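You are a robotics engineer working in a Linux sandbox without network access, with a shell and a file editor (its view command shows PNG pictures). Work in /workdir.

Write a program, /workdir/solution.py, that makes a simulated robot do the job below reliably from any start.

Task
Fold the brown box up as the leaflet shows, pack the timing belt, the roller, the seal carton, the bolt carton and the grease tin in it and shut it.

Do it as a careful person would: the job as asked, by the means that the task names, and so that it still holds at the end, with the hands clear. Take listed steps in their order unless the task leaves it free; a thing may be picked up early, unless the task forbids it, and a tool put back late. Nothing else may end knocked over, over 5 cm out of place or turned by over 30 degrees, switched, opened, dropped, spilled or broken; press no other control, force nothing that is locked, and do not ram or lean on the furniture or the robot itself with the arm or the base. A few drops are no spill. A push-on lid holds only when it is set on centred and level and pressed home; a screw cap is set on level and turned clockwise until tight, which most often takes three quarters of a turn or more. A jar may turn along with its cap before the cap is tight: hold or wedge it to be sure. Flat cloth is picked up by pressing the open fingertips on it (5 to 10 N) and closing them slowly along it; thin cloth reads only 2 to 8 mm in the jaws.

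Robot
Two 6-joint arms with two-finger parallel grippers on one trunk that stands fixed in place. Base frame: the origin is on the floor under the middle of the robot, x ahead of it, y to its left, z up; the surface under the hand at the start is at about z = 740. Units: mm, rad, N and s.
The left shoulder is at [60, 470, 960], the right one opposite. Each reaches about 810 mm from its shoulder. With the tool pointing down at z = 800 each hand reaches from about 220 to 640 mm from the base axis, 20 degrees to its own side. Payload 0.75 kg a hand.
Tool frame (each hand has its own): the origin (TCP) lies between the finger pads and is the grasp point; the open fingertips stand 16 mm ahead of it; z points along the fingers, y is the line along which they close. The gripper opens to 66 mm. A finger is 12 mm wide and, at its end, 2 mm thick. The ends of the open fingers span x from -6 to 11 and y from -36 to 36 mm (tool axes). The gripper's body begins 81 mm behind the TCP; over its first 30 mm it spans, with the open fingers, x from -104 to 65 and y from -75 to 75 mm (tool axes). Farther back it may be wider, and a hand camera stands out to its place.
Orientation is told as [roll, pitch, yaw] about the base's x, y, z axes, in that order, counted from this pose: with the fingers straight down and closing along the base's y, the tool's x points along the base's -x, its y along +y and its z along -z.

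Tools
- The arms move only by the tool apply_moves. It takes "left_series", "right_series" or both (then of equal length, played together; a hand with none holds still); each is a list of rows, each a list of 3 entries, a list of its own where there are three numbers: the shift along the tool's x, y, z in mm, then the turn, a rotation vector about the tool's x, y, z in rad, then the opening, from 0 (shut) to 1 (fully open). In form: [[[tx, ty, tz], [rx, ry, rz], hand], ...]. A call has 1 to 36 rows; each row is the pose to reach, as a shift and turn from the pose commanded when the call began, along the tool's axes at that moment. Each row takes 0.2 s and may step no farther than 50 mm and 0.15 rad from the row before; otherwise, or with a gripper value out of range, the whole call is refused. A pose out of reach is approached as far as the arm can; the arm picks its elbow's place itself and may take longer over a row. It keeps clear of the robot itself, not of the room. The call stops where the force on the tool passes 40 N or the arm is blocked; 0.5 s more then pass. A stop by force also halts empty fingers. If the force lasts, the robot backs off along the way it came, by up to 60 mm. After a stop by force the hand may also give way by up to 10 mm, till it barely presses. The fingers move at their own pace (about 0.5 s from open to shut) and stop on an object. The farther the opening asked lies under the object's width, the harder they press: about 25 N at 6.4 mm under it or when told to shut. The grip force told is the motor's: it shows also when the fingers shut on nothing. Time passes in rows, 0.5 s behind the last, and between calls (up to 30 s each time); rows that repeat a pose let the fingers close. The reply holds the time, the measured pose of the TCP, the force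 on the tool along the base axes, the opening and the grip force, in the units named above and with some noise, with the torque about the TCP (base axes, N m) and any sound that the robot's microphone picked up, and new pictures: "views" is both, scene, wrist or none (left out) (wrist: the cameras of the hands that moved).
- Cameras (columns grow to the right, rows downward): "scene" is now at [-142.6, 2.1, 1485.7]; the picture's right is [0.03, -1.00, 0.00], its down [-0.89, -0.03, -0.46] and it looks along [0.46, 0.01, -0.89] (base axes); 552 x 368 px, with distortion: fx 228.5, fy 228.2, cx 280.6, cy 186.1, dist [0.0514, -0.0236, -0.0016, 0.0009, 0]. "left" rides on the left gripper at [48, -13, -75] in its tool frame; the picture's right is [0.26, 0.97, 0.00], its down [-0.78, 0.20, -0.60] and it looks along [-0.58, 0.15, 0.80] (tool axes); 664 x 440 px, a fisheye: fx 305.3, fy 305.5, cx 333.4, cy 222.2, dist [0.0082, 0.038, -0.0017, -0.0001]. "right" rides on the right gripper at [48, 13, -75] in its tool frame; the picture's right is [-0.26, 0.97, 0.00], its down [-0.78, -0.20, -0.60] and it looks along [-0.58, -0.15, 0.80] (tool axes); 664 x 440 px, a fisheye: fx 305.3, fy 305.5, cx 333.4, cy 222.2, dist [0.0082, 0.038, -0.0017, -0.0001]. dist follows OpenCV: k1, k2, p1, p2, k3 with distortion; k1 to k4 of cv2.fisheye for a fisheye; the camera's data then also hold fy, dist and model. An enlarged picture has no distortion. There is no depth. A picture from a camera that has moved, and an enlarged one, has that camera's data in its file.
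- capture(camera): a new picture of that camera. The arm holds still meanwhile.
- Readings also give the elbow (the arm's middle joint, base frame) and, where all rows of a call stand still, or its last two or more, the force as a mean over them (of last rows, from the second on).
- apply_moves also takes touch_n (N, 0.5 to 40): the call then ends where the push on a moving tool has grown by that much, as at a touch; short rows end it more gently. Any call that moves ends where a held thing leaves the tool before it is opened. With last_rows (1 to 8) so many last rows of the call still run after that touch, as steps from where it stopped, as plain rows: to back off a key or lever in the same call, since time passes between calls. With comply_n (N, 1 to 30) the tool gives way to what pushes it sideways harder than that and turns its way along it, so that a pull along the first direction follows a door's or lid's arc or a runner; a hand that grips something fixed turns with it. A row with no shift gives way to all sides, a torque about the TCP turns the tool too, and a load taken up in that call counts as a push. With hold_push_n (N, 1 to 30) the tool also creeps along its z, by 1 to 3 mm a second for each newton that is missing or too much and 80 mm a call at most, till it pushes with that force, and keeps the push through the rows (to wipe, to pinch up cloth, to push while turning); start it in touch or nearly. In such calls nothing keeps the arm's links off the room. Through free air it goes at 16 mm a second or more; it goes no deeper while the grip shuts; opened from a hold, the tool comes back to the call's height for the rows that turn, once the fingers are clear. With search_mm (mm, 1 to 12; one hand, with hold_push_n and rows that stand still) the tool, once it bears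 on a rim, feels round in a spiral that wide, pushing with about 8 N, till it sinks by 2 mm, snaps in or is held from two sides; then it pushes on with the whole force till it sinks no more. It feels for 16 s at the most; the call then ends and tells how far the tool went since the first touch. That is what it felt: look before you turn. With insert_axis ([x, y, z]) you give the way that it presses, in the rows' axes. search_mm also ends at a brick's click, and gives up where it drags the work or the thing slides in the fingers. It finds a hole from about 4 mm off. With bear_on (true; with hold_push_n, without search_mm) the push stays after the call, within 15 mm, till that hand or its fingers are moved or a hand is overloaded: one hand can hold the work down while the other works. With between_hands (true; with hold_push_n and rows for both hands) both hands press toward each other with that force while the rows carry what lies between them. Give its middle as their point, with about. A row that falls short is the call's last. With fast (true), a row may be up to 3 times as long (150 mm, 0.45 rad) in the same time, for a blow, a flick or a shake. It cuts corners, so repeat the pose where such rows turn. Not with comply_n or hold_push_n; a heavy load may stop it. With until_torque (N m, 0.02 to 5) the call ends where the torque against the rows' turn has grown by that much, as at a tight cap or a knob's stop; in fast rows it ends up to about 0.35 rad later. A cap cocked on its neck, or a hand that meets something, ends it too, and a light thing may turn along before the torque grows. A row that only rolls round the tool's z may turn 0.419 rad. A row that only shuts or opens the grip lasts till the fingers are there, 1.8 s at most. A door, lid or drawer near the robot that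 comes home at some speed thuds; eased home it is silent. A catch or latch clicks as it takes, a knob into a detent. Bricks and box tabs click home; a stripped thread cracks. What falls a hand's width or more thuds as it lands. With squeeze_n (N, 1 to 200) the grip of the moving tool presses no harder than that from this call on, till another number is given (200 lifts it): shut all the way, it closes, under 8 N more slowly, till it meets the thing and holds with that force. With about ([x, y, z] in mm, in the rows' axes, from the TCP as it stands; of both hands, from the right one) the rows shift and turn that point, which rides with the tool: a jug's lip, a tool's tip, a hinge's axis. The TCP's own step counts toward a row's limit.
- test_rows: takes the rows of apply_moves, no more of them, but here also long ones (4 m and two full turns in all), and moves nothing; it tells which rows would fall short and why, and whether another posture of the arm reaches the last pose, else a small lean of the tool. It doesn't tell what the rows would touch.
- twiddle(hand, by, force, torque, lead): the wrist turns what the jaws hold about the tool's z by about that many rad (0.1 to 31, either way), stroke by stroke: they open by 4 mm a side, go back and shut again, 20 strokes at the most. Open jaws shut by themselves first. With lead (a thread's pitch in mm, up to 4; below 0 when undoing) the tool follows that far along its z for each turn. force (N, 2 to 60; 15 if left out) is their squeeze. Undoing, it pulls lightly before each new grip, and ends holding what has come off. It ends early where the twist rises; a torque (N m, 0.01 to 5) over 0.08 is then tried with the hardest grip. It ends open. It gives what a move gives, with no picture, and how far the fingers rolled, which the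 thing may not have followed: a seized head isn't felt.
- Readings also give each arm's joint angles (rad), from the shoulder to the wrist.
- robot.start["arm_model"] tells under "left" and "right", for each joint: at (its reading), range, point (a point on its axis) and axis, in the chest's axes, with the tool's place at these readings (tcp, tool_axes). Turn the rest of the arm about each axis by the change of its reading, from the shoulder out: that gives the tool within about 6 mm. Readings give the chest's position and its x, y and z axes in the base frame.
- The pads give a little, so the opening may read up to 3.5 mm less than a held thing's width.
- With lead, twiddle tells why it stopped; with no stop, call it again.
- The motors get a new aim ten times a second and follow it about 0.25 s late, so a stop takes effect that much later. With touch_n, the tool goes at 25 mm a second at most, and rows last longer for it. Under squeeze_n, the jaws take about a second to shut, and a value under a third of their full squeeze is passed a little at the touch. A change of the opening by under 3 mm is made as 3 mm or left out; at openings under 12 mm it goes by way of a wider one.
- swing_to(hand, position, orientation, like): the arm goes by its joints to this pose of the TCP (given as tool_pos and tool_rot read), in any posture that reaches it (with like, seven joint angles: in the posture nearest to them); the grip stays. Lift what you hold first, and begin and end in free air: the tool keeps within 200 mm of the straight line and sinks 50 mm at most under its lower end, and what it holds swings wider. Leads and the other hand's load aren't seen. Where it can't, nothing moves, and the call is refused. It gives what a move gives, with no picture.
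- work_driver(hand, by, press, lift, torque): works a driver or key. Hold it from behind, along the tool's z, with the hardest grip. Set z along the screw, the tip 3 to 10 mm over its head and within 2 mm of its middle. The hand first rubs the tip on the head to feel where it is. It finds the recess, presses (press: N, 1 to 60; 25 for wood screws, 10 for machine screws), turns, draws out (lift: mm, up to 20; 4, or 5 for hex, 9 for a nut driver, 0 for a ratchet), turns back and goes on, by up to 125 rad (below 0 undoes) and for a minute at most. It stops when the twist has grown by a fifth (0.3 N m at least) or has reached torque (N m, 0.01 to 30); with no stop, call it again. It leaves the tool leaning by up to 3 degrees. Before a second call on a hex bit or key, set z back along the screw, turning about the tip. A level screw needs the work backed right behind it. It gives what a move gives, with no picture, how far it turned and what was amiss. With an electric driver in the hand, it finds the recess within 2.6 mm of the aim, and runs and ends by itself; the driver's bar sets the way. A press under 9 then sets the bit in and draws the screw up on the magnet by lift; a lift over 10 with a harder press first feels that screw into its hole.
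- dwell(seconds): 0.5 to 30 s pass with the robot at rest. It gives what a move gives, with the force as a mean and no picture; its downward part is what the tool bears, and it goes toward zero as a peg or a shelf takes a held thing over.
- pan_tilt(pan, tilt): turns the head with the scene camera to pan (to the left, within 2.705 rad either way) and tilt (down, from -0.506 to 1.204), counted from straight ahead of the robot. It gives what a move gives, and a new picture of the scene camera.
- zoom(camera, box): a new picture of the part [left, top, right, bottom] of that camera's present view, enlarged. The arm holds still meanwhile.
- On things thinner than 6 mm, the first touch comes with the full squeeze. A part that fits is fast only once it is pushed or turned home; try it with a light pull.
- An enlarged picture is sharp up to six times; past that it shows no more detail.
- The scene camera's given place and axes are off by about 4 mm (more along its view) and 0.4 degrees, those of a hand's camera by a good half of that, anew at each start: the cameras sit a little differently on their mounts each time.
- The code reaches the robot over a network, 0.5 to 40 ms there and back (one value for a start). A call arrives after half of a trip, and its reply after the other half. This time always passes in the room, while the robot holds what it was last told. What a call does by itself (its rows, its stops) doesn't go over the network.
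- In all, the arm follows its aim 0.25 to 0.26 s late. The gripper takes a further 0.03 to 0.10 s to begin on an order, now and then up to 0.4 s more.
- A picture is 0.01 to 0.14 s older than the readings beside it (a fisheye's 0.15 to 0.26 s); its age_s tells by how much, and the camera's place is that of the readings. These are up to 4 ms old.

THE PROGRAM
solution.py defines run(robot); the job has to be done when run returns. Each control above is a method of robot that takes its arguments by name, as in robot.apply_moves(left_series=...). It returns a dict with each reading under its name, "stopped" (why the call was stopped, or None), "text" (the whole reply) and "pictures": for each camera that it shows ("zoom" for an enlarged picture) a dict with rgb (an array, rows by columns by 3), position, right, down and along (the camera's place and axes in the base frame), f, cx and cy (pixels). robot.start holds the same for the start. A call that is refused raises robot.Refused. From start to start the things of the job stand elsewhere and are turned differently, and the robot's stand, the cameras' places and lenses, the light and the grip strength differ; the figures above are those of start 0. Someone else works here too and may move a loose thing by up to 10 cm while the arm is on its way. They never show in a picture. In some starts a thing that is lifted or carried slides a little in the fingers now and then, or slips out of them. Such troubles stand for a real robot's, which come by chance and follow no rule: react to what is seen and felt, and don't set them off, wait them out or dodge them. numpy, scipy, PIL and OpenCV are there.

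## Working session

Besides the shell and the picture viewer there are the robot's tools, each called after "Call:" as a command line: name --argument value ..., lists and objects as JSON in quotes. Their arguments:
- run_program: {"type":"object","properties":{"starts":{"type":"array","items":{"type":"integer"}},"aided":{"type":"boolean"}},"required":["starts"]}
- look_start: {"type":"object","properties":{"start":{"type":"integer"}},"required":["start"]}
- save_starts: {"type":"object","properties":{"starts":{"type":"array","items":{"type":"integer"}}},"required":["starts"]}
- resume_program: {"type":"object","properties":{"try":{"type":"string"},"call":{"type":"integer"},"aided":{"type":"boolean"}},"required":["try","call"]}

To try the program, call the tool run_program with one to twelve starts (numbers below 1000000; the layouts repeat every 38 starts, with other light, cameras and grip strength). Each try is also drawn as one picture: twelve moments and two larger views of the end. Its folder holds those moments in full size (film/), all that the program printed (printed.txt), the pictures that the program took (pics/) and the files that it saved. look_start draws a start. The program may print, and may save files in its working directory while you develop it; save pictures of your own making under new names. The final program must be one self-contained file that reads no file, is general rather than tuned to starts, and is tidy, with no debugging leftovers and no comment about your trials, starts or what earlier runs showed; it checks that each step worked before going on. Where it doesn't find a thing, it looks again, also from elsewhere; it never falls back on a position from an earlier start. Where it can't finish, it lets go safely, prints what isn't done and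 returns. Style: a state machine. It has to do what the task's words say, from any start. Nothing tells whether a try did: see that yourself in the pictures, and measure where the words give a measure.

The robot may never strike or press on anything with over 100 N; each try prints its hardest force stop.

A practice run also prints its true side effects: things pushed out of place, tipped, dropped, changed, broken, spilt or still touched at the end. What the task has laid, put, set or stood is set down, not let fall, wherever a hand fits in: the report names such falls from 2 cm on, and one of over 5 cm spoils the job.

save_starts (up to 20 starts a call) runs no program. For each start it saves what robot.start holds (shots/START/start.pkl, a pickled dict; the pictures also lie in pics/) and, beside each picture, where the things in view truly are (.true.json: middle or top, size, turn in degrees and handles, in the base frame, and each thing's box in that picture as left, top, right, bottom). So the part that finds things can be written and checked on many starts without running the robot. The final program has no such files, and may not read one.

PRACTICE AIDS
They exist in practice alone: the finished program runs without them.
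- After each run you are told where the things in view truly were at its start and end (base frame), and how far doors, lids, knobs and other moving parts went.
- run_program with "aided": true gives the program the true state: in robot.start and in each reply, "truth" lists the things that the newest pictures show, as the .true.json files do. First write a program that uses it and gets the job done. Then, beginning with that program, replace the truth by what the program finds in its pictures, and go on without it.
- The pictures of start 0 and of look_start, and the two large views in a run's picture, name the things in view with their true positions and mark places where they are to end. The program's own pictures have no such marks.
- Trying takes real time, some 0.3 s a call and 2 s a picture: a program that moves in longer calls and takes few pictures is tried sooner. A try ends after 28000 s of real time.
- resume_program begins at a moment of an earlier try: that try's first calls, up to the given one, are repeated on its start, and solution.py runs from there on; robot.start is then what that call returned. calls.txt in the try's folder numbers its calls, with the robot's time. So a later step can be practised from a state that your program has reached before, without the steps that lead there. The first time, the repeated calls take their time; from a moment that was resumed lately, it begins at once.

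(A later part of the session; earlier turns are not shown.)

```bash
cd /workdir; cat src/p6_job.py src/p4_bench.py
```

```text
# ------------------------------------------------------------------------------------------- the job

LOCKED = (*FRONT, 'far side', 'near side', 'far front ear', 'near front ear')
TRIES = 7


class Job(Folding, Carrying):
    """The state machine. A state that works leads to the next; one that fails leads by 'recover' back to itself."""

    def __init__(self, robot):
        body = Body(robot)
        super().__init__(body, Bench(body))
        self.states = {
            'survey the table': self.survey,
            'calibrate the arms': self.calibrate,
            **{f'raise the {end} side': partial(self.side, end) for end in ('far', 'near')},
            **{f'fold the {end} {row} ear in': partial(self.ear, end, row)
               for end in ('near', 'far') for row in ('back', 'front')},
            'bend the inner wall': self.inner_wall,
            'lock the front wall': self.front,
            **{f'raise the {end} wing': partial(self.wing, end) for end in ('far', 'near')},
            'raise the flap': self.flap,
            'slide the box between the hands': self.centre,
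            **{f'pack the {name}': partial(self.pack, name) for name in KINDS},
            'raise the lid': self.raise_lid,
            'shut the box': self.shut,
        }
        self.todo, self.failures = list(self.states), Counter()

    def run(self):
        state = self.todo[0]
        while state != 'end':
            state = self.recover() if state == 'recover' else self.attempt(state)
        print('Not done: ' + ', '.join(self.todo) + '.' if self.todo else 'The box is folded, packed and shut.')

    def attempt(self, state):
        try:
            self.states[state]()
        except (Trouble, self.body.robot.Refused) as trouble:
            print(f'Failed to {state}: {trouble}.')
            self.failures[state] += 1
            return 'recover'
        self.todo.remove(state)
        return self.todo[0] if self.todo else 'end'

    def recover(self):
        """Take the hands out of the work; then try again, or give up."""
        for _ in range(3):
            try:
                for arm in sorted(self.body.arms, key=lambda arm: -arm.tip()[2]):
                    if arm.tip()[2] < TABLE + 240:
                        self.withdraw(arm)
                self.park()
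                break
            except (Trouble, self.body.robot.Refused) as trouble:
                print(f'Failed to clear the hands: {trouble}.')
        return self.todo[0] if self.failures[self.todo[0]] < TRIES else 'end'

    # ---- getting ready

    def survey(self):
        self.park()
        self.bench.survey()

    def calibrate(self):
        """Photograph the flat blank from many poses of each hand; this tells the joints' and cameras' errors."""
        bench, random = self.bench, np.random.default_rng(sum(self.failures.values()))
        views = [bench.look()]
        for arm, span in (self.right, (-170, 30)), (self.left, (30, 280)):
            ways, solids = [], bench.solids(box=True)
            for x, y, z, turn, way_of_lean, lean in random.uniform((-130, span[0], 60, -50, -25, 0),
                                                                   (110, span[1], 150, 140, 115, 40), (300, 6)):
                axes = tool_axes(np.r_[heading(90 + arm.sign * turn), 0], -lean * np.r_[heading(arm.sign * way_of_lean), 0])
                way = Way(bench.box.at(x, y, z), axes, OPEN)
                if len(ways) < 10 and arm.ease([way], solids, room=40) > 0.8:
                    ways.append(way)
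            for way in sorted(ways, key=lambda way: arm.solve(way)[5]):
                arm.travel(way, solids, margin=25)
                views.append(bench.wrist(arm))
            self.park(arm)
        before = bench.box
        bench.look()
        if np.linalg.norm(bench.box.origin - before.origin) > 3:
            raise Trouble('the blank has been moved')
        bench.box, bench.errors = fit_cameras(views, bench.box)
        for arm in self.body.arms:
            arm.set_offsets(bench.errors[arm.name][6:])
        bench.survey()
        for name in KINDS.keys() - bench.items.keys():
            self.locate(name)

    def bring(self, goal, low, high, areas=()):
        """Drag the box to `goal` unless it stands between `low` and `high`; clear its way and these areas of items."""
        bench = self.bench
        for _ in range(12):
            self.park()
            bench.spot(bench.look())
            place = bench.box.place
            there = np.all((place >= low) & (place <= high))
            boxes = [bench.box.changed(share * (goal - place) * (not there)) for share in np.linspace(0.2, 1, 5)]
            in_way = [item for item in bench.items.values() if intrudes(item, boxes[-1], areas)
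                      or not there and any(intrudes(item, box, BLANK) for box in boxes)]
            if in_way:
                self.put_aside(self.locate(in_way[0].name), boxes)
            elif there:
                return
            else:
                self.drag(boxes[-1])
        raise Trouble('the box does not come to its place')

    def prepare(self, near=0, far=142, turn=0, farthest=406, landing=0):
        """Make room for folding work that reaches this far from the box's middle toward and away from the robot.

        A finger is to come down on the table as far as `landing` in front of the box's middle.
        """
        landing += self.bench.edge
        low, high = max(PLATFORM_EDGE + near, landing, 345), min(self.bench.leaflet[0] - far, max(farthest, landing + 14))
        low = min(low, high - 8)
        spare = min(7, (high - low) / 2)
        self.bring((np.clip(402, low + spare, high - spare), -60, turn), (low, -68, turn - 0.04), (high, -52, turn + 0.04),
                   ELBOW_ROOM)

    def release(self, holder):
        self.park(holder.other)
        self.lift_off(holder)

    # ---- folding

    @staticmethod
    def side_flap(end):
        return Flap(f'{end} side', np.array([SIDES[end] * HALF_X, -50, 0]), -SIDES[end] * EX, WALL, -10 * EY, 0.35, 12, 154)

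    def side(self, end):
        if end == 'far':
            self.prepare(far=163, farthest=392)
        elif self.bench.leaflet[0] > 548:
            self.prepare(near=211, landing=168)
        else:
            self.prepare(near=207, far=128, turn=0.09)
        self.hold(self.left, (-28 if end == 'far' else 0, 55), EX, 40, OPEN, 26)
        self.raise_flap(self.right, self.side_flap(end), 84, -80, (f'{end} front ear', f'{end} back ear'))
        self.release(self.left)

    def ear(self, end, row):
        name, arm, y = f'{end} {row} ear', *((self.right, -1) if row == 'front' else (self.left, 1))
        self.prepare(**{end: 158 if end == 'far' else 193})
        if row == 'front':
            self.hold(self.left, (0, 42), EX, 40, 52, 26)
        else:
            self.hold(self.right, (0, -20), -EX, -25, 30, 26)
        for top in (146, 149, 152, None):
            angle = self.peer(arm, 115 * y, name)[name]
            if angle > 72:
                return self.release(arm.other)
            if top:
                self.bench.expect(**{name: self.turn_ear(arm, SIDES[end], y, angle, top + 3 * y)})
        raise Trouble(f'the {name} does not stay in')

    def inner_wall(self):
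        self.prepare()
        flap = Flap('inner wall', np.array([-15, -143, 0]), EY, 49.3, ZERO, 0, 0, 0)
        for vigour in (5, 5, 7, 9, 9):
            angles = self.peer(self.right, -160, 'wall top')
            bend = angles['wall top'] + angles['inner wall']
            if bend > 12:
                return
            bend = self.pinch(self.right, flap, bend * (bend > 4), vigour, inset=9, farthest=40)
            self.bench.expect(wall_top=bend / 2, inner_wall=0)
        raise Trouble('the inner wall does not stay up')

    def front_stands(self):
        angles = self.peer(self.right, -120, *FRONT, height=110)
        stands = angles['front wall'] > 80 and sum(map(angles.get, FRONT)) > 200
        if stands:
            self.bench.expect(**dict.fromkeys(LOCKED, 90))
        return stands

    def front(self):
        bench, right, x = self.bench, self.right, 45
        self.park()
        bench.look(*FRONT)
        self.prepare(far=170)
        self.hold(self.left, (0, 45), EX, 40, 8, 26)
        if self.front_stands():
            self.approach(right, Way(bench.box.at(x, -80, 22), bench.box.tool(EY), 40))
        else:
            for end in SIDES:
                angle = self.peer(right, -80, f'{end} side')[f'{end} side']
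                if angle < 88:
                    self.sweep(right, self.side_flap(end), angle, 96)
            angles = self.peer(right, -150, *FRONT, height=110)
            self.body.clicks = 0
            (self.shove_front if sum(map(angles.get, FRONT)) > 130 else self.roll_front)(right, x)
            bench.expect(**dict.fromkeys(LOCKED, 90))
        self.lock_front(right, x, self.left)
        self.park(self.left)
        if not (self.front_stands() and self.body.clicks):
            raise Trouble('the tabs did not click into their slots')
        bench.bent -= set(LOCKED)

    def wing(self, end):
        if end == 'far':
            self.prepare(far=150)
        else:
            self.prepare(near=208, far=115, landing=156)
        self.hold(self.right, (-45 if end == 'far' else 0, 164), EX, -36, 20, 24)
        lean = EY * (4 if end == 'far' else 10)
        flap = Flap(f'{end} wing', np.array([SIDES[end] * WING_X, 272, 0]), -SIDES[end] * EX, 40, lean, 0.28, 10, 158)
        self.raise_flap(self.left, flap, 88, 290)
        self.release(self.right)

    def flap(self):
        """The flap is bent only part of the way: its spring against the front wall is what keeps the lid shut."""
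        self.prepare(far=115)
        self.hold(self.right, (-35, 164), EX, -36, 20, 24)
        self.raise_flap(self.left, Flap('flap', np.array([0, 312.7, 0]), -EY, FLAP, ZERO, 0.3, 10, 96), 46, 320)
        self.release(self.right)

    # ---- packing and shutting

    def centre(self):
        low = max(350, self.bench.edge + HALF_X)
        self.bring((max(367, low + 8), -15, 0), (low, -35, -0.07), (max(384, low + 16), 5, 0.07))

    def pack(self, name):
        bench = self.bench
        for attempt in range(6):
            self.park()
            bench.look()
            item = self.locate(name)
            goal = self.slot(item)
            if attempt and np.linalg.norm(item.foot[:2] - goal.foot[:2]) < 9 and bench.wall_gap(item) > 5:
                return
            rating, *how = self.plan(item, self.either_way(goal))
            if bench.in_box(item) and (rating < 0.1 or attempt > 3):
                return
            if rating > 0.1:
                self.carry(item, *how)
            else:
                self.put_aside(item, [self.bench.box])
        raise Trouble(f'the {name} does not get into the box')

    def opening(self):
        """Measure how far the lid has come round, from 0 (flat on the table) to 180 degrees (shut)."""
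        self.bench.look(*BACK)
        return sum(map(self.bench.box.angles.get, BACK))

    def spread_walls(self):
        """Set both side walls upright; the right hand ends holding the near one."""
        self.steady(self.right, 1)
        self.withdraw(self.right)
        self.bench.look()
        self.steady(self.right, -1)

    def raise_lid(self):
        self.park()
        self.opening()
        self.spread_walls()
        for _ in range(3):
            if self.opening() > 12:
                break
            self.peer(self.left, 115)
            for side in SIDES.values():
                self.turn_ear(self.left, side, 1, 72, 104)
            self.peer(self.left, 280, 'near wing')
            self.lift_lid(self.left)
            self.bench.expect(back_wall=12, lid=12)
            self.park(self.left)
        else:
            raise Trouble('the lid does not stay up')
        self.swing_lid(self.left, LID_UP)
        self.withdraw(self.right)
        self.left.move(self.peg(70, 8, 140, 48), self.peg(40, 0, 150, 48), self.peg(28, 0, 190, 48), step=15)
        self.bench.expect(back_wall=48, lid=6)
        self.park()
        self.opening()
        if self.bench.box.angles['back wall'] < 20:
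            raise Trouble('the back wall did not come up')

    def shut(self):
        bench = self.bench
        self.park()
        self.opening()
        if self.failures['shut the box'] and bench.box.angles['lid'] < 40:
            bench.expect(flap=54)
            self.spread_walls()
            self.withdraw(self.right)
            self.park()
        self.swing_lid(self.left, LID_OVER)
        bench.look('lid')
        self.tuck_flap(self.right, self.left)
        self.park()
        self.right.wait(5)
        bench.look('lid', 'flap')
        if bench.agreement < 0.93 or sum(map(bench.box.angles.get, BACK)) < 175 or bench.box.angles['flap'] < 42:
            raise Trouble('the lid does not stay shut')


def run(robot):
    Job(robot).run()
# ------------------------------------------------------------------------------------------- the bench

WORK_LOW, WORK_HIGH = np.array([215, -640]), np.array([840, 640])
TABLE_TOP = block((0, -1500, 600), (1500, 1500, TABLE))


class Bench:
    """What is known about the table and the things on it, and the ways of looking at them."""

    def __init__(self, body):
        self.body = body
        self.errors = {'scene': np.zeros(6), 'left': np.zeros(12), 'right': np.zeros(12)}
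        self.overview = self.box = self.leaflet = self.floor_plan = self.edge = None
        self.furniture = [*OWN_BODY, block((520, -1500, 600), (1500, 1500, 1100))]
        self.items, self.bent, self.doubted, self.agreement = {}, set(), ZERO, 0

    def solids(self, box=False):
        """The furniture and the items, and on request the table and the box."""
        solids = self.furniture + [item.solid() for item in self.items.values()]
        return Solids(solids + ([TABLE_TOP, *self.box.solids()] if box else []))

    # ---- pictures

    def zoom(self, points):
        """An enlarged view of these points from the head."""
        pixels, size = self.overview.pixels(np.array(points, float)), self.overview.free.shape[::-1]
        frame = np.r_[np.maximum(pixels.min(0) - 4, 0), np.minimum(pixels.max(0) + 4, size)]
        picture = self.body.robot.zoom(camera='scene', box=frame.astype(int).tolist())['pictures']['zoom']
        return View(picture, self.errors['scene'], self.body.arms)

    def zoom_table(self, low, high):
        return self.zoom(list(product((low[0], high[0]), (low[1], high[1]), (TABLE, TABLE + 30))))

    def zoom_box(self):
        corners = np.vstack(self.box.corners())
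        return self.zoom([*corners, *(self.box.at(x, y, 0) for x in (-200, 200) for y in (-260, 430))])

    def wrist(self, arm):
        arm.wait(0.4, views='wrist')
        return View(self.body.last['pictures'][arm.name], self.errors[arm.name], self.body.arms, arm)

    # ---- the room

    def survey(self):
        """Find the leaflet, the blank, the items and the free parts of the table."""
        picture = self.body.robot.pan_tilt(pan=0.0, tilt=0.95)['pictures']['scene']
        self.overview = View(picture, self.errors['scene'], self.body.arms)
        view = self.zoom_table((180, -450), (760, 450))
        self.box, agreement = fit_box([view], search_box(view, Box(400, -80, 0)))
        if agreement < 0.9:
            raise Trouble('the blank is not in view')
        self.leaflet = find_leaflet(view)
        self.find_items()
        self.map_table()

    def map_table(self):
        """Find the table's front edge, its bare parts and the furniture round it."""
        plan = Patch(self.overview, (200, -800), (900, 800), 4, is_table)
        things = plan.cover(self.box.corners() + [item.corners() for item in self.items.values()])
        plan.marked |= cv2.dilate(things, np.ones((7, 7))) > 0
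        self.floor_plan, (foot, middle) = plan, self.leaflet
        x, y = plan.ground[:, 0, 0], plan.ground[0, :, 1]
        off_table = plan.marked[:, (y > -350) & (y < 450)].mean(1) < 0.85
        self.edge = x[off_table & (x > 236) & (x < 280)].max(initial=PLATFORM_EDGE) + 10
        bare = plan.marked[(x > max(foot - 330, 280)) & (x < foot + 120)].mean(0)
        right = y[(y < -400) & (bare < 0.5)].max(initial=-800)
        left = y[(y > middle + 350) & (bare < 0.85)].min(initial=800)
        self.furniture = [
            *OWN_BODY,
            block((0, -215, 0), (60, 215, 310), pitch(np.radians(26)), np.array([foot, middle, TABLE])),
            block((foot + 40, middle - 215, TABLE), (foot + 300, middle + 215, TABLE + 80)),
            block((foot + 260, -1500, 0), (1500, 1500, 2000)),
            block((0, -1500, 0), (1500, min(right - 90, -620), 970)),
            block((250, left, 0), (1500, 1500, TABLE + 35)),
            block((foot - 120, left + 100, 0), (1500, 1500, TABLE + 320))]

    def spot(self, view, names=KINDS, low=WORK_LOW, high=WORK_HIGH):
        """Note the items that a view shows; returns their names."""
        sheet = np.r_[self.leaflet, TABLE] + [(x, y, z) for x, z in ((0, 0), (135, 280)) for y in (-205, 205)]
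        found = {name: find_item(view, name, low, high, sheet) for name in names}
        for name, item in found.items():
            if item:
                self.items[name] = item
                item.foot += self.in_box(item) * CARD * (view.place - item.foot) / (view.place[2] - TABLE)
        return [name for name in found if found[name]]

    def find_items(self, names=KINDS):
        """Look over the table from the head, part by part, until these items are found; returns the missing ones."""
        missing = list(names)
        parts = [(WORK_LOW, (WORK_HIGH[0], -150)), ((WORK_LOW[0], 100), WORK_HIGH), ((200, -300), (700, 300))]
        if len(missing) == 1 and missing[0] in self.items:
            foot = self.items[missing[0]].foot[:2]
            parts.insert(0, (foot - 150, foot + 150))
        for low, high in parts:
            if missing:
                found = self.spot(self.zoom_table(low, high), missing)
                missing = [name for name in missing if name not in found]
        return missing

    def wall_gap(self, item):
        """How far an item keeps from the walls, inside the box."""
        flat = self.box.local(item.corners())[:, :2]
        return min((flat - (-100, -83.5)).min(), ((100, 90) - flat).min())

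    def in_box(self, item):
        return self.wall_gap(item) > -6

    def contents(self):
        return [item for item in self.items.values() if self.in_box(item)]

    # ---- the box

    def emptied(self, view):
        """The view with what lies in the box blanked out."""
        for item in self.contents():
            view.hide(item.corners(-3))
        return view

    def look(self, *loose, arm=None):
        """Measure the box's place and creases from the head, and from a hand too if one is given."""
        views = [self.emptied(self.zoom_box())] + ([self.emptied(self.wrist(arm))] if arm else [])
        box, agreement = fit_box(views, self.box, loose, self.bent)
        if agreement < 0.9:
            views[0] = self.emptied(self.zoom_table((180, -500), (760, 500)))
            box, agreement = max((box, agreement), fit_box(views, search_box(views[0], self.box), loose, self.bent),
                                 fit_box(views, self.box, {*loose, *self.bent}), key=lambda fit: fit[1])
        if agreement < 0.8:
            raise Trouble('the box does not look as expected')
        self.move_box(box)
        self.agreement = agreement
        self.bent.update(loose)
        return views[0]

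    def move_box(self, box):
        """Note where the box is now; what lies in it goes along."""
        for item in self.contents():
            item.foot, item.turn = box.at(*self.box.local(item.foot)), item.turn + box.place[2] - self.box.place[2]
        self.box = box

    def expect(self, **angles):
        self.box = self.box.changed(angles={name.replace('_', ' '): angle for name, angle in angles.items()})
```

```bash
cd /workdir; cat src/p3_vision.py
```

```text
# ------------------------------------------------------------------------------------------- pictures

# Where the open fingers stand in the right hand's picture, in rad from its middle; the left one is mirrored.
OWN_FINGERS = ([(-0.35, -0.22), (-0.25, -0.11), (-0.36, 0.8), (-1.2, 0.8), (-1.2, 0.09), (-0.79, 0.08)],
               [(0.26, -0.38), (1.2, -0.35), (1.2, 0.8), (0.73, 0.8), (0.26, -0.22)])

Edges = namedtuple('Edges', 'panels flat normals pixels')


def tints(colours):
    """Lightness, and red over blue and red over green as shares of it. The table reads 1, 0, 0."""
    red, green, blue = np.moveaxis(colours, -1, 0)
    light = (red + green + blue) / 3 + 0.01
    return light, (red - blue) / light, (red - green) / light


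def is_card(light, warm, red):
    return (light > 0.4) & (warm > 0.22) & (warm < 0.95) & (red > 0.15 * warm) & (red < 0.7 * warm)


def is_table(light, warm, red):
    return (light > 0.55) & (light < 1.5) & (abs(warm) < 0.13) & (abs(red) < 0.1)


def is_paper(light, warm, red):
    return (light > 1.35) & (abs(warm) < 0.25) & (abs(red) < 0.12)


def is_black(light, warm, red):
    return (light < 0.5) & (abs(warm) * light < 0.08)


def is_green(light, warm, red):
    return (light > 0.3) & (red < -0.10) & (red < warm - 0.02)


def is_red(light, warm, red):
    return (light > 0.3) & (red > 0.5) & (red > 0.75 * warm)


def is_yellow(light, warm, red):
    return (light > 0.5) & (warm - 2 * red > 0.27) & (warm > 0.33) & (red > -0.15)


# The part of an item that is told by its colour: how far inside its outline, from which height up, the band round it.
Mark = namedtuple('Mark', 'test inset bottom label', defaults=(None,))
MARKS = {
    'timing belt': Mark(is_black, 0, 0, is_paper),
    'roller': Mark(is_green, 7.5, 26),
    'seal carton': Mark(is_red, 0, 0),
    'bolt carton': Mark(is_yellow, 0, 0),
    'grease tin': Mark(is_green, 0, 16),
}


class View:
    """A picture with its camera, in colours relative to the table's. `arm` is the one that carries the camera."""

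    def __init__(self, picture, errors, arms, arm=None):
        self.arm, self.name = arm, arm.name if arm else 'scene'
        self.focal = np.array([picture['f'], picture.get('fy', picture['f'])])
        self.centre, self.lens = np.array([picture['cx'], picture['cy']]), picture.get('dist', np.zeros(5))
        u, _, v = np.linalg.svd(np.column_stack([picture['right'], picture['down'], picture['along']]))
        self.given = np.array(picture['position'], float), u @ v
        if arm:
            self.joints = arm.joints() - arm.offsets
            place, axes = arm.forward(self.joints)[:2]
            self.given = (self.given[0] - place) @ axes, axes.T @ self.given[1]
        self.correct(errors)
        self.free = self.unhidden(picture['rgb'].shape[:2], [other for other in arms if other is not arm])
        self.colours = cv2.GaussianBlur(picture['rgb'].astype(np.float32), (0, 0), 0.6)
        self.colours /= self.table_colour()

    def correct(self, errors):
        """Place the camera. The errors are its shift and turn, and for a hand's camera the joints' zero errors."""
        self.place, self.axes = self.given[0] + errors[:3], rotation(errors[3:6]) @ self.given[1]
        if self.arm:
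            place, axes = self.arm.forward(self.joints + errors[6:])[:2]
            self.place, self.axes = place + axes @ self.place, axes @ self.axes

    def pixels(self, points):
        seen, k = (points - self.place) @ self.axes, self.lens
        if self.arm:
            radius = np.hypot(seen[..., :1], seen[..., 1:2]) + 1e-9
            angle = np.arctan2(radius, seen[..., 2:])
            flat = seen[..., :2] / radius * angle * np.polyval([*k[::-1], 1], angle ** 2)
        else:
            flat = seen[..., :2] / np.maximum(seen[..., 2:], 1)
            flat = flat * np.polyval([k[4], k[1], k[0], 1], np.minimum((flat ** 2).sum(-1, keepdims=True), 3))
        return flat * self.focal + self.centre

    def flatten(self, points):
        """Where the rays through these points meet the table."""
        rays = points - self.place
        return self.place[:2] + rays[..., :2] * (TABLE - self.place[2]) / np.minimum(rays[..., 2:], -10)

    def unhidden(self, shape, arms):
        free = np.ones(shape, np.float32)
        if self.arm:
            free[:] = 0
            cv2.circle(free, tuple(self.centre.astype(int).tolist()), int(1.05 * self.focal[0]), 1, -1)
            for finger in OWN_FINGERS:
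                cv2.fillPoly(free, [np.int32(finger * self.focal * (self.arm.sign, 1) + self.centre)], 0)
        ring = heading(np.arange(0, 360, 36)).T
        for *centre, radius in np.vstack([arm.spheres() for arm in arms]):
            ray = unit(centre - self.place)
            if ray @ self.axes[:, 2] > 0.3:
                across = unit(np.cross(ray, self.axes[:, 0]))
                limb = centre + (radius + 5) * ring @ [across, np.cross(ray, across)]
                cv2.fillConvexPoly(free, np.int32(self.pixels(limb)), 0)
        return free

    def hide(self, corners):
        pixels = self.pixels(corners)
        if np.abs(pixels).max() < 2000:
            cv2.fillConvexPoly(self.free, cv2.convexHull(np.int32(pixels)), 0)

    def sample(self, pixels):
        """The colours at these pixels, and whether nothing of the robot covers them."""
        colours, free = (cv2.remap(layer, pixels.astype(np.float32), None, cv2.INTER_LINEAR)
                         for layer in (self.colours, self.free))
        return colours, free > 0.99

    def shows(self, ground):
        """Whether points on the table are in front of the robot's platform and not seen too flatly."""
        edge = self.flatten(np.array([PLATFORM_EDGE + 8, 0, PLATFORM_TOP]))[0]
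        reach = np.linalg.norm(ground[..., :2] - self.place[:2], axis=-1)
        return (ground[..., 0] > edge) & (reach < 2.2 * (self.place[2] - TABLE))

    def table_colour(self):
        ground = grid((230, -480), (800, 560), 6)
        colours, free = self.sample(self.pixels(ground))
        colours = colours[free & self.shows(ground) & (colours.sum(-1) > 150)]
        if len(colours) < 50:
            raise Trouble(f'the {self.name} camera sees too little of the table')
        warm = tints(colours)[1]
        return np.percentile(colours[warm < np.percentile(warm, 10) + 0.07], 45, axis=0)

    # ---- the box's outline

    def rim(self, box):
        """Points on the box's silhouette: their panels, their flat coordinates, their shadows, the way out."""
        rows, polygons = [], []
        for index, (panel, corners) in enumerate(zip(PANELS.values(), box.corners())):
            ring = hull(self.flatten(corners))
            polygons.append(self.flatten(corners[ring]))
            for a, b, out in zip(ring, np.roll(ring, -1), outward(polygons[-1])):
                length = np.linalg.norm(corners[b] - corners[a])
                share = np.arange(3, length - 2.5, 4)[:, None] / length
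                rows.append(np.hstack([share * 0 + index, panel.corners[a] + share * (panel.corners[b] - panel.corners[a]),
                                       self.flatten(corners[a] + share * (corners[b] - corners[a])), share * 0 + out]))
        rows = np.vstack(rows)
        for polygon, step in product(polygons, (1, 5)):
            rows = rows[outside(polygon, rows[:, 4:6] + step * rows[:, 6:]) > 0]
        rows = rows[self.shows(rows[:, 4:6])]
        return rows[:, 0].astype(int), rows[:, 1:4], rows[:, 4:6], rows[:, 6:]

    def edges(self, box, reach):
        """Where the card ends in the picture, within `reach` pixels of where it is expected to."""
        panels, flat, shadows, out = self.rim(box)
        if not len(panels):
            return Edges(panels, flat, shadows, shadows)
        here, along, beyond = (self.pixels(np.c_[shadows + step, np.full(len(out), TABLE)])
                               for step in (0, out[:, ::-1] * (1, -1), out))
        normals = (along - here)[:, ::-1] * (1, -1) / np.linalg.norm(along - here, axis=1)[:, None]
        normals *= np.sign((normals * (beyond - here)).sum(1))[:, None]
        steps, each = np.arange(-reach - 3, reach + 3.1, 0.5), np.arange(len(here))
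        colours, free = self.sample(here[:, None] + normals[:, None] * steps[:, None])
        fall = -gaussian_filter1d(colours[..., 0] - colours[..., 2], 1.5, axis=1, order=1)
        peak = 6 + np.argmax((fall * np.roll(free, 6, 1) * np.roll(free, -6, 1))[:, 6:-6], axis=1)
        before, top, after = (fall[each, peak + k] for k in (-1, 0, 1))
        shift = (before - after) / (2 * (before - 2 * top + after) - 1e-9)
        light, warm, _ = tints(colours[each, peak + 6])
        good = (free[each, peak - 6] & free[each, peak + 6] & is_card(*tints(colours[each, peak - 6]))
                & (warm < 0.2) & (light > 0.45) & (abs(shift) < 1))
        found = here + normals * (steps[peak] + shift / 2)[:, None]
        return Edges(panels[good], flat[good], normals[good], found[good])


def misfit(box, views, edges):
    """How many pixels the model's edges lie from the ones that were found."""
    axes, shifts = (np.array(part) for part in zip(*box.frames().values()))
    return np.concatenate([
        ((view.pixels(np.einsum('nij,nj->ni', axes[e.panels], e.flat) + shifts[e.panels]) - e.pixels) * e.normals).sum(1)
        for view, e in zip(views, edges)])


class Patch:
    """A piece of the table as one view shows it: +1 where a colour is, -1 where it is not, 0 where hidden."""

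    def __init__(self, view, low, high, step, test):
        self.view, self.step, self.ground = view, step, grid(low, high, step)
        colours, free = view.sample(view.pixels(self.ground))
        tint = tints(colours)
        self.marked = test(*tint)
        self.known = free & view.shows(self.ground) & (self.marked | (tint[0] > 0.4))
        self.marked &= self.known
        self.votes = self.vote()

    def vote(self):
        return cv2.GaussianBlur(np.float32(2 * self.marked - 1) * self.known, (0, 0), 1.2) * self.step ** 2

    def cover(self, bodies):
        cover = np.zeros(self.known.shape, np.uint8)
        for corners in bodies:
            cells = (self.view.flatten(corners) - self.ground[0, 0, :2])[:, ::-1] / self.step
            cv2.fillConvexPoly(cover, cv2.convexHull(np.int32(cells * 16)), 1, shift=4)
        return cover

    def score(self, bodies):
        return self.votes[self.cover(bodies) > 0].sum()

    def agreement(self, bodies):
        """The share of the bodies' outline and of the colour near it that is common to both, and the share in view."""
        cover = self.cover(bodies)
        near = cv2.dilate(cover, np.ones((1 + 2 * round(12 / self.step),) * 2, np.uint8)) > 0
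        seen = (cover > 0) & self.known
        return (seen & self.marked).sum() / max(1, (seen | near & self.marked).sum()), seen.sum() / max(1, cover.sum())

    def blobs(self, smallest):
        """Masks of the coloured regions of at least this area, with their print and holes filled."""
        closed = cv2.morphologyEx(np.uint8(self.marked), cv2.MORPH_CLOSE, np.ones((1 + 2 * round(3 / self.step),) * 2))
        for contour in cv2.findContours(closed, cv2.RETR_EXTERNAL, cv2.CHAIN_APPROX_SIMPLE)[0]:
            if cv2.contourArea(cv2.convexHull(contour)) * self.step ** 2 > smallest:
                yield cv2.fillConvexPoly(np.zeros_like(closed), cv2.convexHull(contour), 1) > 0


def box_patch(view, box, margin, step):
    shadows = view.flatten(np.vstack(box.corners()))
    return Patch(view, np.maximum(shadows.min(0) - margin, (150, -700)), np.minimum(shadows.max(0) + margin, 900),
                 step, is_card)


def search_box(view, box):
    """The place where the box, bent as it is, best fits the card in a wide view."""
    patch, best = box_patch(view, box, 320, 4), []
    for turn in np.radians(np.arange(-48, 49, 4)):
        turned = box.changed((0, 0, turn - box.place[2]))
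        cover = patch.cover(turned.corners())
        shape = 1.5 * np.float32(cover) - 0.5 * cv2.dilate(cover, np.ones((9, 9)))
        anchor = np.int32((box.place[:2] - patch.ground[0, 0, :2]) / 4)
        scores = cv2.filter2D(patch.votes, -1, shape, anchor=tuple(anchor[::-1].tolist()), borderType=cv2.BORDER_CONSTANT)
        cell = np.unravel_index(scores.argmax(), scores.shape)
        best.append((scores.max(), turned.changed(np.r_[(cell - anchor) * 4, 0])))
    return max(best, key=lambda entry: entry[0])[1]


def fit_box(views, box, loose=(), bent=()):
    """The box as the views show it, and how well. The `bent` creases may be a little off, the `loose` ones far."""
    patches, expected = [box_patch(view, box, 70, 2) for view in views], box.angles

    def score(trial):
        corners = trial.corners()
        return (sum(patch.score(corners) for patch in patches)
                - 0.05 * sum((trial.angles[name] - expected[name]) ** 2 for name in loose))

    for chain, steps in (FRONT, (10, 18, 15)), (BACK, (10, 10)):
        if set(chain) <= set(loose):
            shapes = product(*(range(0, 91, step) for step in steps))
            box = max((box.changed(angles=zip(chain, shape)) for shape in shapes), key=score)
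    for _ in range(2):
        for name in loose:
            angles = np.arange(-48 if 'ear' in name else 0, 113, 4)
            box = max((box.changed(angles={name: angle}) for angle in angles), key=score)
        box = box.changed(climb(lambda by: score(box.changed(by)), ZERO, (4, 4, 0.02)))
    names = [name for name in PANELS if name in loose or name in bent]
    spread = np.r_[5, 5, 0.02, [8 if name in loose else 1.5 for name in names]]

    def varied(x):
        return box.changed(x[:3], {name: box.angles[name] + by for name, by in zip(names, x[3:])})

    change = np.zeros(len(spread))
    for reach in (8, 5, 3):
        edges = [view.edges(varied(change), reach) for view in views]
        change = estimate(lambda x: misfit(varied(x), views, edges), spread, reach / 4, change)
    box = varied(change)
    return box, patches[0].agreement(box.corners())[0]


def fit_cameras(views, box):
    """The errors of all cameras and joints that make these views of the flat blank agree, and the blank's place."""
    hand = [3] * 3 + [0.004] * 3 + [0.01, 0.01, 0.01, 0.03, 0.03, 0.1]
    spread = np.r_[15, 15, 0.02, [4] * 3, [0.007] * 3, hand, hand]

    def apply(x):
        errors = {'scene': x[3:9], 'left': x[9:21], 'right': x[21:]}
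        for view in views:
            view.correct(errors[view.name])
        return box.changed(x[:3]), errors

    change = np.zeros(len(spread))
    for reach in (40, 28, 18, 11, 7, 4, 3):
        edges = [view.edges(apply(change)[0], reach if view.arm else min(reach, 8)) for view in views]
        change = estimate(lambda x: misfit(apply(x)[0], views, edges), spread, reach / 3, change)
    box, errors = apply(change)
    for name in errors:
        good = sum((abs(misfit(box, [view], [e])) < 1.5).sum() for view, e in zip(views, edges) if view.name == name)
        if good < (100 if name == 'scene' else 400):
            raise Trouble(f'the {name} camera\'s pictures of the blank do not fit together')
    return box, errors


def item_patch(view, low, high, step, mark):
    """Where an item's colour is; a band's colour counts only between two parts of that."""
    patch = Patch(view, low, high, step, mark.test)

    def bridged(reach):
        far_off = cv2.distanceTransform(np.uint8(~patch.marked), cv2.DIST_L2, 5) > reach / step
        return cv2.distanceTransform(np.uint8(~far_off), cv2.DIST_L2, 5) > reach / step

    if mark.label:
        patch.marked |= bridged(3) | bridged(55) & Patch(view, low, high, step, mark.label).marked
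    return patch


def find_item(view, name, low, high, screen):
    """The item of this name within a part of the table, or None. Pictures on the `screen` don't count."""
    kind, mark, shadow, found = KINDS[name], MARKS[name], view.flatten(screen), []
    wide = item_patch(view, np.subtract(low, 60), np.add(high, 60), 2, mark)
    area = (kind.size[0] - 2 * mark.inset) * (kind.size[1] - 2 * mark.inset)
    for blob in wide.blobs(0.4 * area):
        middle = wide.ground[blob].mean(0)
        if blob.sum() * 4 > 4 * area or outside(shadow[hull(shadow)], middle[:2]) < 0:
            continue
        foot = middle + (view.place - middle) * (mark.bottom + kind.size[2]) / 2 / (view.place[2] - TABLE)
        patch = item_patch(view, middle[:2] - 0.9 * kind.size[0] - 10, middle[:2] + 0.9 * kind.size[0] + 10, 1, mark)
        shape = max(patch.blobs(0), key=np.sum, default=None)
        if shape is None or (shape & patch.marked).sum() < 0.55 * (shape & patch.known).sum():
            continue
        patch.marked, patch.known = shape, patch.known | shape
        patch.votes = patch.vote()

        def placed(x):
            return Item(name, (x[0], x[1], TABLE), x[2])

        def score(x):
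            return patch.score([placed(x).corners(mark.inset, mark.bottom)])

        turning = kind.shape != 'round'
        start = max((np.r_[foot[:2], turn] for turn in np.radians(np.arange(0, 180 if turning else 1, 6))), key=score)
        item = placed(climb(score, start, (2, 2, 0.04 * turning)))
        common, in_view = patch.agreement([item.corners(mark.inset, mark.bottom)])
        top = grid(item.foot - 15, item.foot + 15, 2) + kind.size[2] * UP
        labelled = not mark.label or mark.label(*tints(view.sample(view.pixels(top))[0])).mean() > 0.3
        if common > 0.72 and in_view > 0.6 and labelled and np.all((item.foot[:2] > low) & (item.foot[:2] < high)):
            found.append((common, item))
    return max(found, key=lambda entry: entry[0])[1] if found else None


def find_leaflet(view):
    """The leaflet's foot line: its x and the y of its middle."""
    patch = Patch(view, (400, -450), (800, 450), 2, is_paper)
    patch.marked = cv2.morphologyEx(np.uint8(patch.marked), cv2.MORPH_OPEN, np.ones((3, 3))) > 0
    blob = max(patch.blobs(20000), key=np.sum, default=None)
    if blob is None:
        raise Trouble('the leaflet is not in view')
    points = patch.ground[blob]
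    foot = np.percentile(points[:, 0], 1) - 2
    ends = points[abs(points[:, 0] - foot - 20) < 4, 1]
    return np.array([foot, (ends.min() + ends.max()) / 2])
```

```bash
cd /workdir; cat src/p2_arms.py
```

```text
# ------------------------------------------------------------------------------------------- the arms

UPPER_ARM, ELBOW_BEND, FOREARM, WRIST = np.hypot(59.55, 300), np.arctan2(59.55, 300), 300.0, 200.0
JOINT_LOW = np.array([-3.03, -1.79, 0.25, -3.0, 0.03, -3.0])
JOINT_HIGH = np.array([3.03, 1.2, 3.08, 3.0, 2.15, 3.0])
COMPLIANCE = np.array([15, 3.3, 3.8, 11, 4.5, 80]) * 1e-3     # rad per N m
LAG_UP = np.array([2, 6, 6, 2, 1, 3]) * 1e-3                  # how far a joint stays behind its aim, rising
LAG_DOWN = np.array([-2, -19, -6, -2, -6, -2]) * 1e-3         # and falling
FINGERS_DOWN = np.diag([-1.0, 1.0, -1.0])
OPEN = 66.0
PLATFORM_EDGE, PLATFORM_TOP = 185.0, 813.0
OWN_BODY = [block((-400, -700, 600), (PLATFORM_EDGE, 700, PLATFORM_TOP)),
            block((0, 410, 800), (120, 530, 1000)), block((0, -530, 800), (120, -410, 1000))]

HAND_SPHERES = np.array([(-2, y, -83, 21) for y in (-57, -29, 0, 29, 57)]
                        + [(x, 0, -113, 28) for x in (-10, -40, -68, -92)]
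                        + [(50, 0, -80, 24), (0, 0, -150, 38), (0, 0, -195, 42)], float)
FINGER_SPHERES = np.array([(-14, 14, -48, 15), (10, 14, -48, 15), (0, 9, -24, 14), (2, 6, -5, 9), (3, 2, 10, 6)], float)

# A pose on a straight way: a fingertip's place, the tool's axes, the opening, the force to exert, the rows to take.
Way = namedtuple('Way', 'tip axes opening push rows', defaults=(ZERO, None))
# One row: the true joint angles wanted, the lag and push allowed for, the opening, the joint angles to ask for.
Row = namedtuple('Row', 'joints lag push opening order')


def fingertip(opening, finger=0):
    """The tip of the finger on the tool's +y or -y side (1, -1), or the point between both (0)."""
    return np.array([3.4, finger * opening / 2, 16.0])


class Arm:
    """One soft arm, steered by its true pose: the joints' zero errors, friction and give are allowed for."""

    def __init__(self, body, name):
        self.body, self.name = body, name
        self.sign = 1.0 if name == 'right' else -1.0
        self.shoulder = np.array([60.0, -self.sign * 470, 960.0])
        self.offsets = np.zeros(6)
        self.load = np.zeros((0, 4))
        self.sent = self.reading()
        self.row = Row(self.joints(), (LAG_UP + LAG_DOWN) / 2, ZERO, self.width, None)

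    # ---- kinematics

    def forward(self, q):
        """The tool's place and axes, the elbow and the wrist."""
        swing = yaw(self.sign * q[0])
        elbow = self.shoulder + swing @ pitch(q[1] + ELBOW_BEND)[:, 2] * UPPER_ARM
        forearm = swing @ pitch(q[1] + q[2])
        wrist = elbow + forearm[:, 2] * FOREARM
        axes = forearm @ yaw(self.sign * q[3]) @ pitch(q[4]) @ yaw(self.sign * q[5])
        return wrist + axes[:, 2] * WRIST, axes, elbow, wrist

    def inverse(self, place, axes):
        wrist = place - axes[:, 2] * WRIST - self.shoulder
        cosine = np.clip((wrist @ wrist - UPPER_ARM ** 2 - FOREARM ** 2) / (2 * UPPER_ARM * FOREARM), -1, 1)
        bend, swing = np.arccos(cosine), np.arctan2(wrist[1], wrist[0])
        lift = (np.arctan2(np.hypot(*wrist[:2]), wrist[2])
                - np.arctan2(FOREARM * np.sin(bend), UPPER_ARM + FOREARM * cosine))
        m = (yaw(swing) @ pitch(lift + bend)).T @ axes
        return np.array([self.sign * swing, lift - ELBOW_BEND, bend + ELBOW_BEND,
                         self.sign * np.arctan2(m[1, 2], m[0, 2]), np.arccos(np.clip(m[2, 2], -1, 1)),
                         self.sign * np.arctan2(m[2, 1], -m[2, 0])])

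    def solve(self, way, finger=0):
        q = self.inverse(way.tip - way.axes @ fingertip(way.opening, finger), way.axes)
        return q if np.all((q > JOINT_LOW) & (q < JOINT_HIGH)) else None

    def jacobian(self, q):
        place, axes, elbow, wrist = self.forward(q)
        swing = yaw(self.sign * q[0])
        forearm = swing @ pitch(q[1] + q[2])
        joint_axes = np.array([self.sign * UP, swing[:, 1], swing[:, 1], self.sign * forearm[:, 2],
                               (forearm @ yaw(self.sign * q[3]))[:, 1], self.sign * axes[:, 2]])
        levers = place - np.array([self.shoulder, self.shoulder, elbow, wrist, wrist, wrist])
        return np.c_[np.cross(joint_axes, levers) / 1000, joint_axes].T

    def spheres(self, q=None, opening=None):
        """Spheres (x, y, z, radius) that cover the hand, what it carries and the arm."""
        place, axes, elbow, wrist = self.forward(self.row.joints if q is None else q)
        finger = FINGER_SPHERES + (0, (self.row.opening if opening is None else opening) / 2, 0, 0)
        hand = np.vstack([finger, finger * (1, -1, 1, 1), HAND_SPHERES, self.load])
        hand[:, :3] = hand[:, :3] @ axes.T + place
        links = np.vstack([np.linspace(wrist, elbow, 7)[1:], np.linspace(elbow, self.shoulder, 7)[1:4]])
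        return np.vstack([hand, np.c_[links, np.full(len(links), 38)]])

    # ---- readings

    @property
    def other(self):
        return self.body.left if self is self.body.right else self.body.right

    @property
    def width(self):
        return min(OPEN, self.body.last[f'{self.name}_grip_width'])

    @property
    def squeeze(self):
        return self.body.last[f'{self.name}_grasp_force']

    @property
    def force(self):
        return np.array(self.body.last.get(f'{self.name}_mean force', self.body.last[f'{self.name}_ft_force']))

    @property
    def axes(self):
        return self.forward(self.row.joints)[1]

    def reading(self):
        about_x, about_y, about_z = self.body.last[f'{self.name}_tool_rot']
        return (np.array(self.body.last[f'{self.name}_tool_pos'], float),
                yaw(about_z) @ pitch(about_y) @ roll(about_x) @ FINGERS_DOWN)

    def joints(self):
        q = np.delete(self.body.last[f'{self.name}_joint angles'], 2)
        (place, axes), (rough_place, rough_axes) = self.reading(), self.forward(q)[:2]
        j = self.jacobian(q)
        error = np.r_[(place - rough_place) / 1000, rotation_vector(axes @ rough_axes.T)]
        return q + np.linalg.solve(j.T @ j + 1e-4 * np.eye(6), j.T @ error) + self.offsets

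    def tip(self, finger=0):
        place, axes = self.forward(self.joints())[:2]
        return place + axes @ fingertip(self.width, finger)

    def set_offsets(self, offsets):
        self.row = self.row._replace(joints=self.row.joints + offsets - self.offsets)
        self.offsets = offsets

    # ---- planning

    def line(self, ways, finger=0, step=25, turn=0.1):
        """Rows that take a fingertip straight from pose to pose."""
        q, lag, push, opening, _ = self.row
        place, axes = self.forward(q)[:2]
        tip, rows = place + axes @ fingertip(opening, finger), []
        for way in ways:
            spin = rotation_vector(axes.T @ way.axes)
            count = way.rows or int(np.ceil(max(
                1, np.linalg.norm(way.tip - tip) / step, np.linalg.norm(spin) / turn,
                np.linalg.norm(way.push - push) / 6, abs(finger * (way.opening - opening)) / 6)))
            for u in np.arange(1, count + 1) / count:
                now = Way(tip + u * (way.tip - tip), axes @ rotation(u * spin),
                          opening + u * (way.opening - opening), push + u * (way.push - push))
                goal = self.solve(now, finger)
                if goal is None or np.abs(goal - q).max() > 1.5:
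                    raise Trouble(f'a pose is out of the {self.name} hand\'s reach')
                lag, q = np.clip(lag + 4 * (goal - q), LAG_DOWN, LAG_UP), goal
                lever = now.axes @ fingertip(now.opening, finger) / 1000
                torque = self.jacobian(q).T @ np.r_[now.push, np.cross(lever, now.push)]
                rows.append(Row(q, lag, now.push, now.opening, q - self.offsets + lag + COMPLIANCE * torque))
            tip, axes, opening, push = way[:4]
        return rows

    def clearance(self, q, opening, solids):
        spheres = self.spheres(q, opening)
        return min(solids.distance(spheres), sphere_gap(spheres, self.other.spheres()))

    def ease(self, ways, solids, finger=0, room=20):
        """How far a run of poses keeps from the joints' limits and from obstacles: 1 is ample, 0 is not at all."""
        limits, free, before = 1.0, 1.0, None
        for way in ways:
            q = self.solve(way, finger)
            if q is None or (before is not None and np.abs(q - before).max() > 2):
                return -9.0
            limits = min(limits, min(*(q - JOINT_LOW), *(JOINT_HIGH - q), q[2] - JOINT_LOW[2] - 0.15) / 0.3)
            free, before = min(free, self.clearance(q, way.opening, solids) / room), q
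        return 0.9 * min(limits, free) + 0.1 * max(limits, free)

    def between(self, a, b, fine=1):
        stride = np.linalg.norm(self.forward(a)[0] - self.forward(b)[0])
        return np.linspace(a, b, 1 + int(np.ceil(fine * max(1, np.abs(b - a).sum() / 0.2, stride / 35))))[1:]

    def route(self, goal, opening, solids, margin):
        """Joint angles to pass on a free way to `goal`, found by growing a tree from each end."""
        start, random = self.row.joints, np.random.default_rng(0)
        ends = [(q, self.clearance(q, opening, solids)) for q in (start, goal)]

        def free(a, b):
            return all(self.clearance(q, opening, solids)
                       > min(margin, *(room - 2 + 20 * np.abs(q - end)[:3].sum() for end, room in ends))
                       for q in random.permutation(self.between(a, b, 2)))

        if free(start, goal):
            return [goal]
        trees = [[start]], [[goal]]
        for n in range(500):
            spread = min(1.0, 0.15 + n / 120)
            q = start + np.clip(random.uniform(-0.3, 1.3), 0, 1) * (goal - start)
            q = q + spread * random.normal((-0.1, -0.3, 0, 0, 0, 0), (0.25, 0.2, 0.25, 0.3, 0.3, 0.4))
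            q = np.clip(q, JOINT_LOW + 0.12, JOINT_HIGH - 0.05)
            if self.clearance(q, opening, solids) < margin / 2:
                continue
            joined = []
            for tree in trees:
                nearest = min(tree, key=lambda path: np.abs(path[-1] - q) @ (3, 3, 3, 1, 1, 0.5))
                branch = next((path for path in (tree[0], nearest) if free(path[-1], q)), None)
                if branch:
                    tree.append(branch + [q])
                    joined.append(tree[-1])
            if len(joined) == 2:
                return joined[0][1:] + joined[1][-2::-1]
        raise Trouble(f'no free way for the {self.name} hand')

    # ---- moving

    def move(self, *ways, finger=0, step=25, turn=0.1, **options):
        if not self.body.play({self: self.line(ways, finger, step, turn)}, **options):
            self.body.play({self: self.line(ways[-1:], finger, step, turn)}, **options)

    def shift(self, by, opening=None, push=ZERO, rows=None, **options):
        """Move from where the hand truly is, keeping its orientation."""
        opening = self.row.opening if opening is None else opening
        self.move(Way(self.tip() + by, self.axes, opening, push, rows), **options)

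    def travel(self, way, solids, finger=0, margin=15):
        """Go to a pose through free air."""
        goal = self.solve(way, finger)
        if goal is None:
            raise Trouble(f'a pose is out of the {self.name} hand\'s reach')
        q, rows = self.row.joints, []
        for corner in self.route(goal, self.width if len(self.load) else way.opening, solids, margin):
            lag = np.clip(self.row.lag + 4 * (corner - q), LAG_DOWN, LAG_UP)
            rows += [Row(p, lag, ZERO, way.opening, p - self.offsets + lag) for p in [*self.between(q, corner), corner]]
            q = corner
        self.body.play({self: rows})

    def wait(self, seconds, **options):
        self.body.play({self: [self.row._replace(order=None)] * max(1, round(seconds / 0.2))}, **options)

    def descend(self, way, levels, finger=0):
        """Go down toward a pose by stages, taking up the arm's error on the way; returns the pose to ask for."""
        bias = np.zeros(3)
        for stage, level in enumerate(levels):
            self.move(way._replace(tip=way.tip + level * UP + bias), finger=finger, step=10)
            error = way.tip + level * UP - self.tip(finger)
            if stage and error[2] < -9:
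                raise Trouble(f'the {self.name} hand came down on something')
            bias += 0.8 * error
        return way._replace(tip=way.tip + bias)

    def bear(self, way, force, finger=0):
        """Come down on something and push until the motors report this force; returns the push that this takes."""
        push = way.push - 0.6 * force * UP
        self.move(way._replace(push=push), way._replace(push=push, rows=3), finger=finger, step=5)
        push = push - np.clip(force - self.force[2], 0, 0.6 * force) * UP
        self.move(way._replace(push=push), finger=finger)
        return push


class Body:
    """Both arms and the link to the robot."""

    def __init__(self, robot):
        self.robot, self.last, self.clicks = robot, robot.start, 0
        self.left, self.right = self.arms = Arm(self, 'left'), Arm(self, 'right')

    def play(self, plans, **options):
        """Run rows on one arm or both. False: card slid out of the fingers. Any other stop raises Trouble."""
        series = {arm: self.fill(arm, rows) for arm, rows in plans.items()}
        length = max(map(len, series.values()))
        for first in range(0, length, 36):
            part = {arm: (steps + steps[-1:] * length)[first:min(first + 36, length)] for arm, steps in series.items()}
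            for arm, steps in part.items():
                start, axes = arm.sent
                options[f'{arm.name}_series'] = [
                    [(axes.T @ (place - start)).tolist(), rotation_vector(axes.T @ turned).tolist(),
                     float(np.clip(row.opening / OPEN, 0, 1))] for (place, turned), row in steps]
            self.last = self.robot.apply_moves(**options)
            for arm, steps in part.items():
                arm.sent, arm.row = steps[-1]
            self.clicks += sum(line.count('click') for line in self.last['text'].split('\n') if 'heard' in line)
            if self.last['stopped'] or 'out of reach' in self.last['text']:
                return self.halted(series)
        return True

    @staticmethod
    def fill(arm, rows):
        """The tool poses to ask for, with more of them wherever a row would be too long."""
        (place, axes), steps = arm.sent, []
        for row in rows:
            goal, goal_axes = (place, axes) if row.order is None else arm.forward(row.order)[:2]
            spin = rotation_vector(axes.T @ goal_axes)
            count = 1 + int(max(np.linalg.norm(goal - place) / 48, np.linalg.norm(spin) / 0.145))
            steps += [((place + u * (goal - place), axes @ rotation(u * spin)), row)
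                      for u in np.arange(1, count + 1) / count]
            place, axes = goal, goal_axes
        return steps

    def halted(self, moving):
        """After a stop the robot counts from where the hands are, so a hand that was pressing is told again."""
        stopped, slipped = self.last['stopped'], 'held thing' in self.last['text']
        pressing = {arm: [arm.row._replace(order=arm.inverse(*arm.sent))] * 2 for arm in self.arms if arm not in moving}
        for arm in self.arms if stopped else moving:
            arm.sent = arm.reading()
            if arm in moving or not slipped:
                arm.row = arm.row._replace(joints=arm.joints(), push=ZERO)
        if not slipped:
            raise Trouble(f'a move was stopped: {stopped or "out of reach"}')
        if pressing and not self.play(pressing):
            self.play(pressing)
        if any(len(arm.load) for arm in moving):
            raise Trouble('a part slipped out of the fingers')
        return False
```

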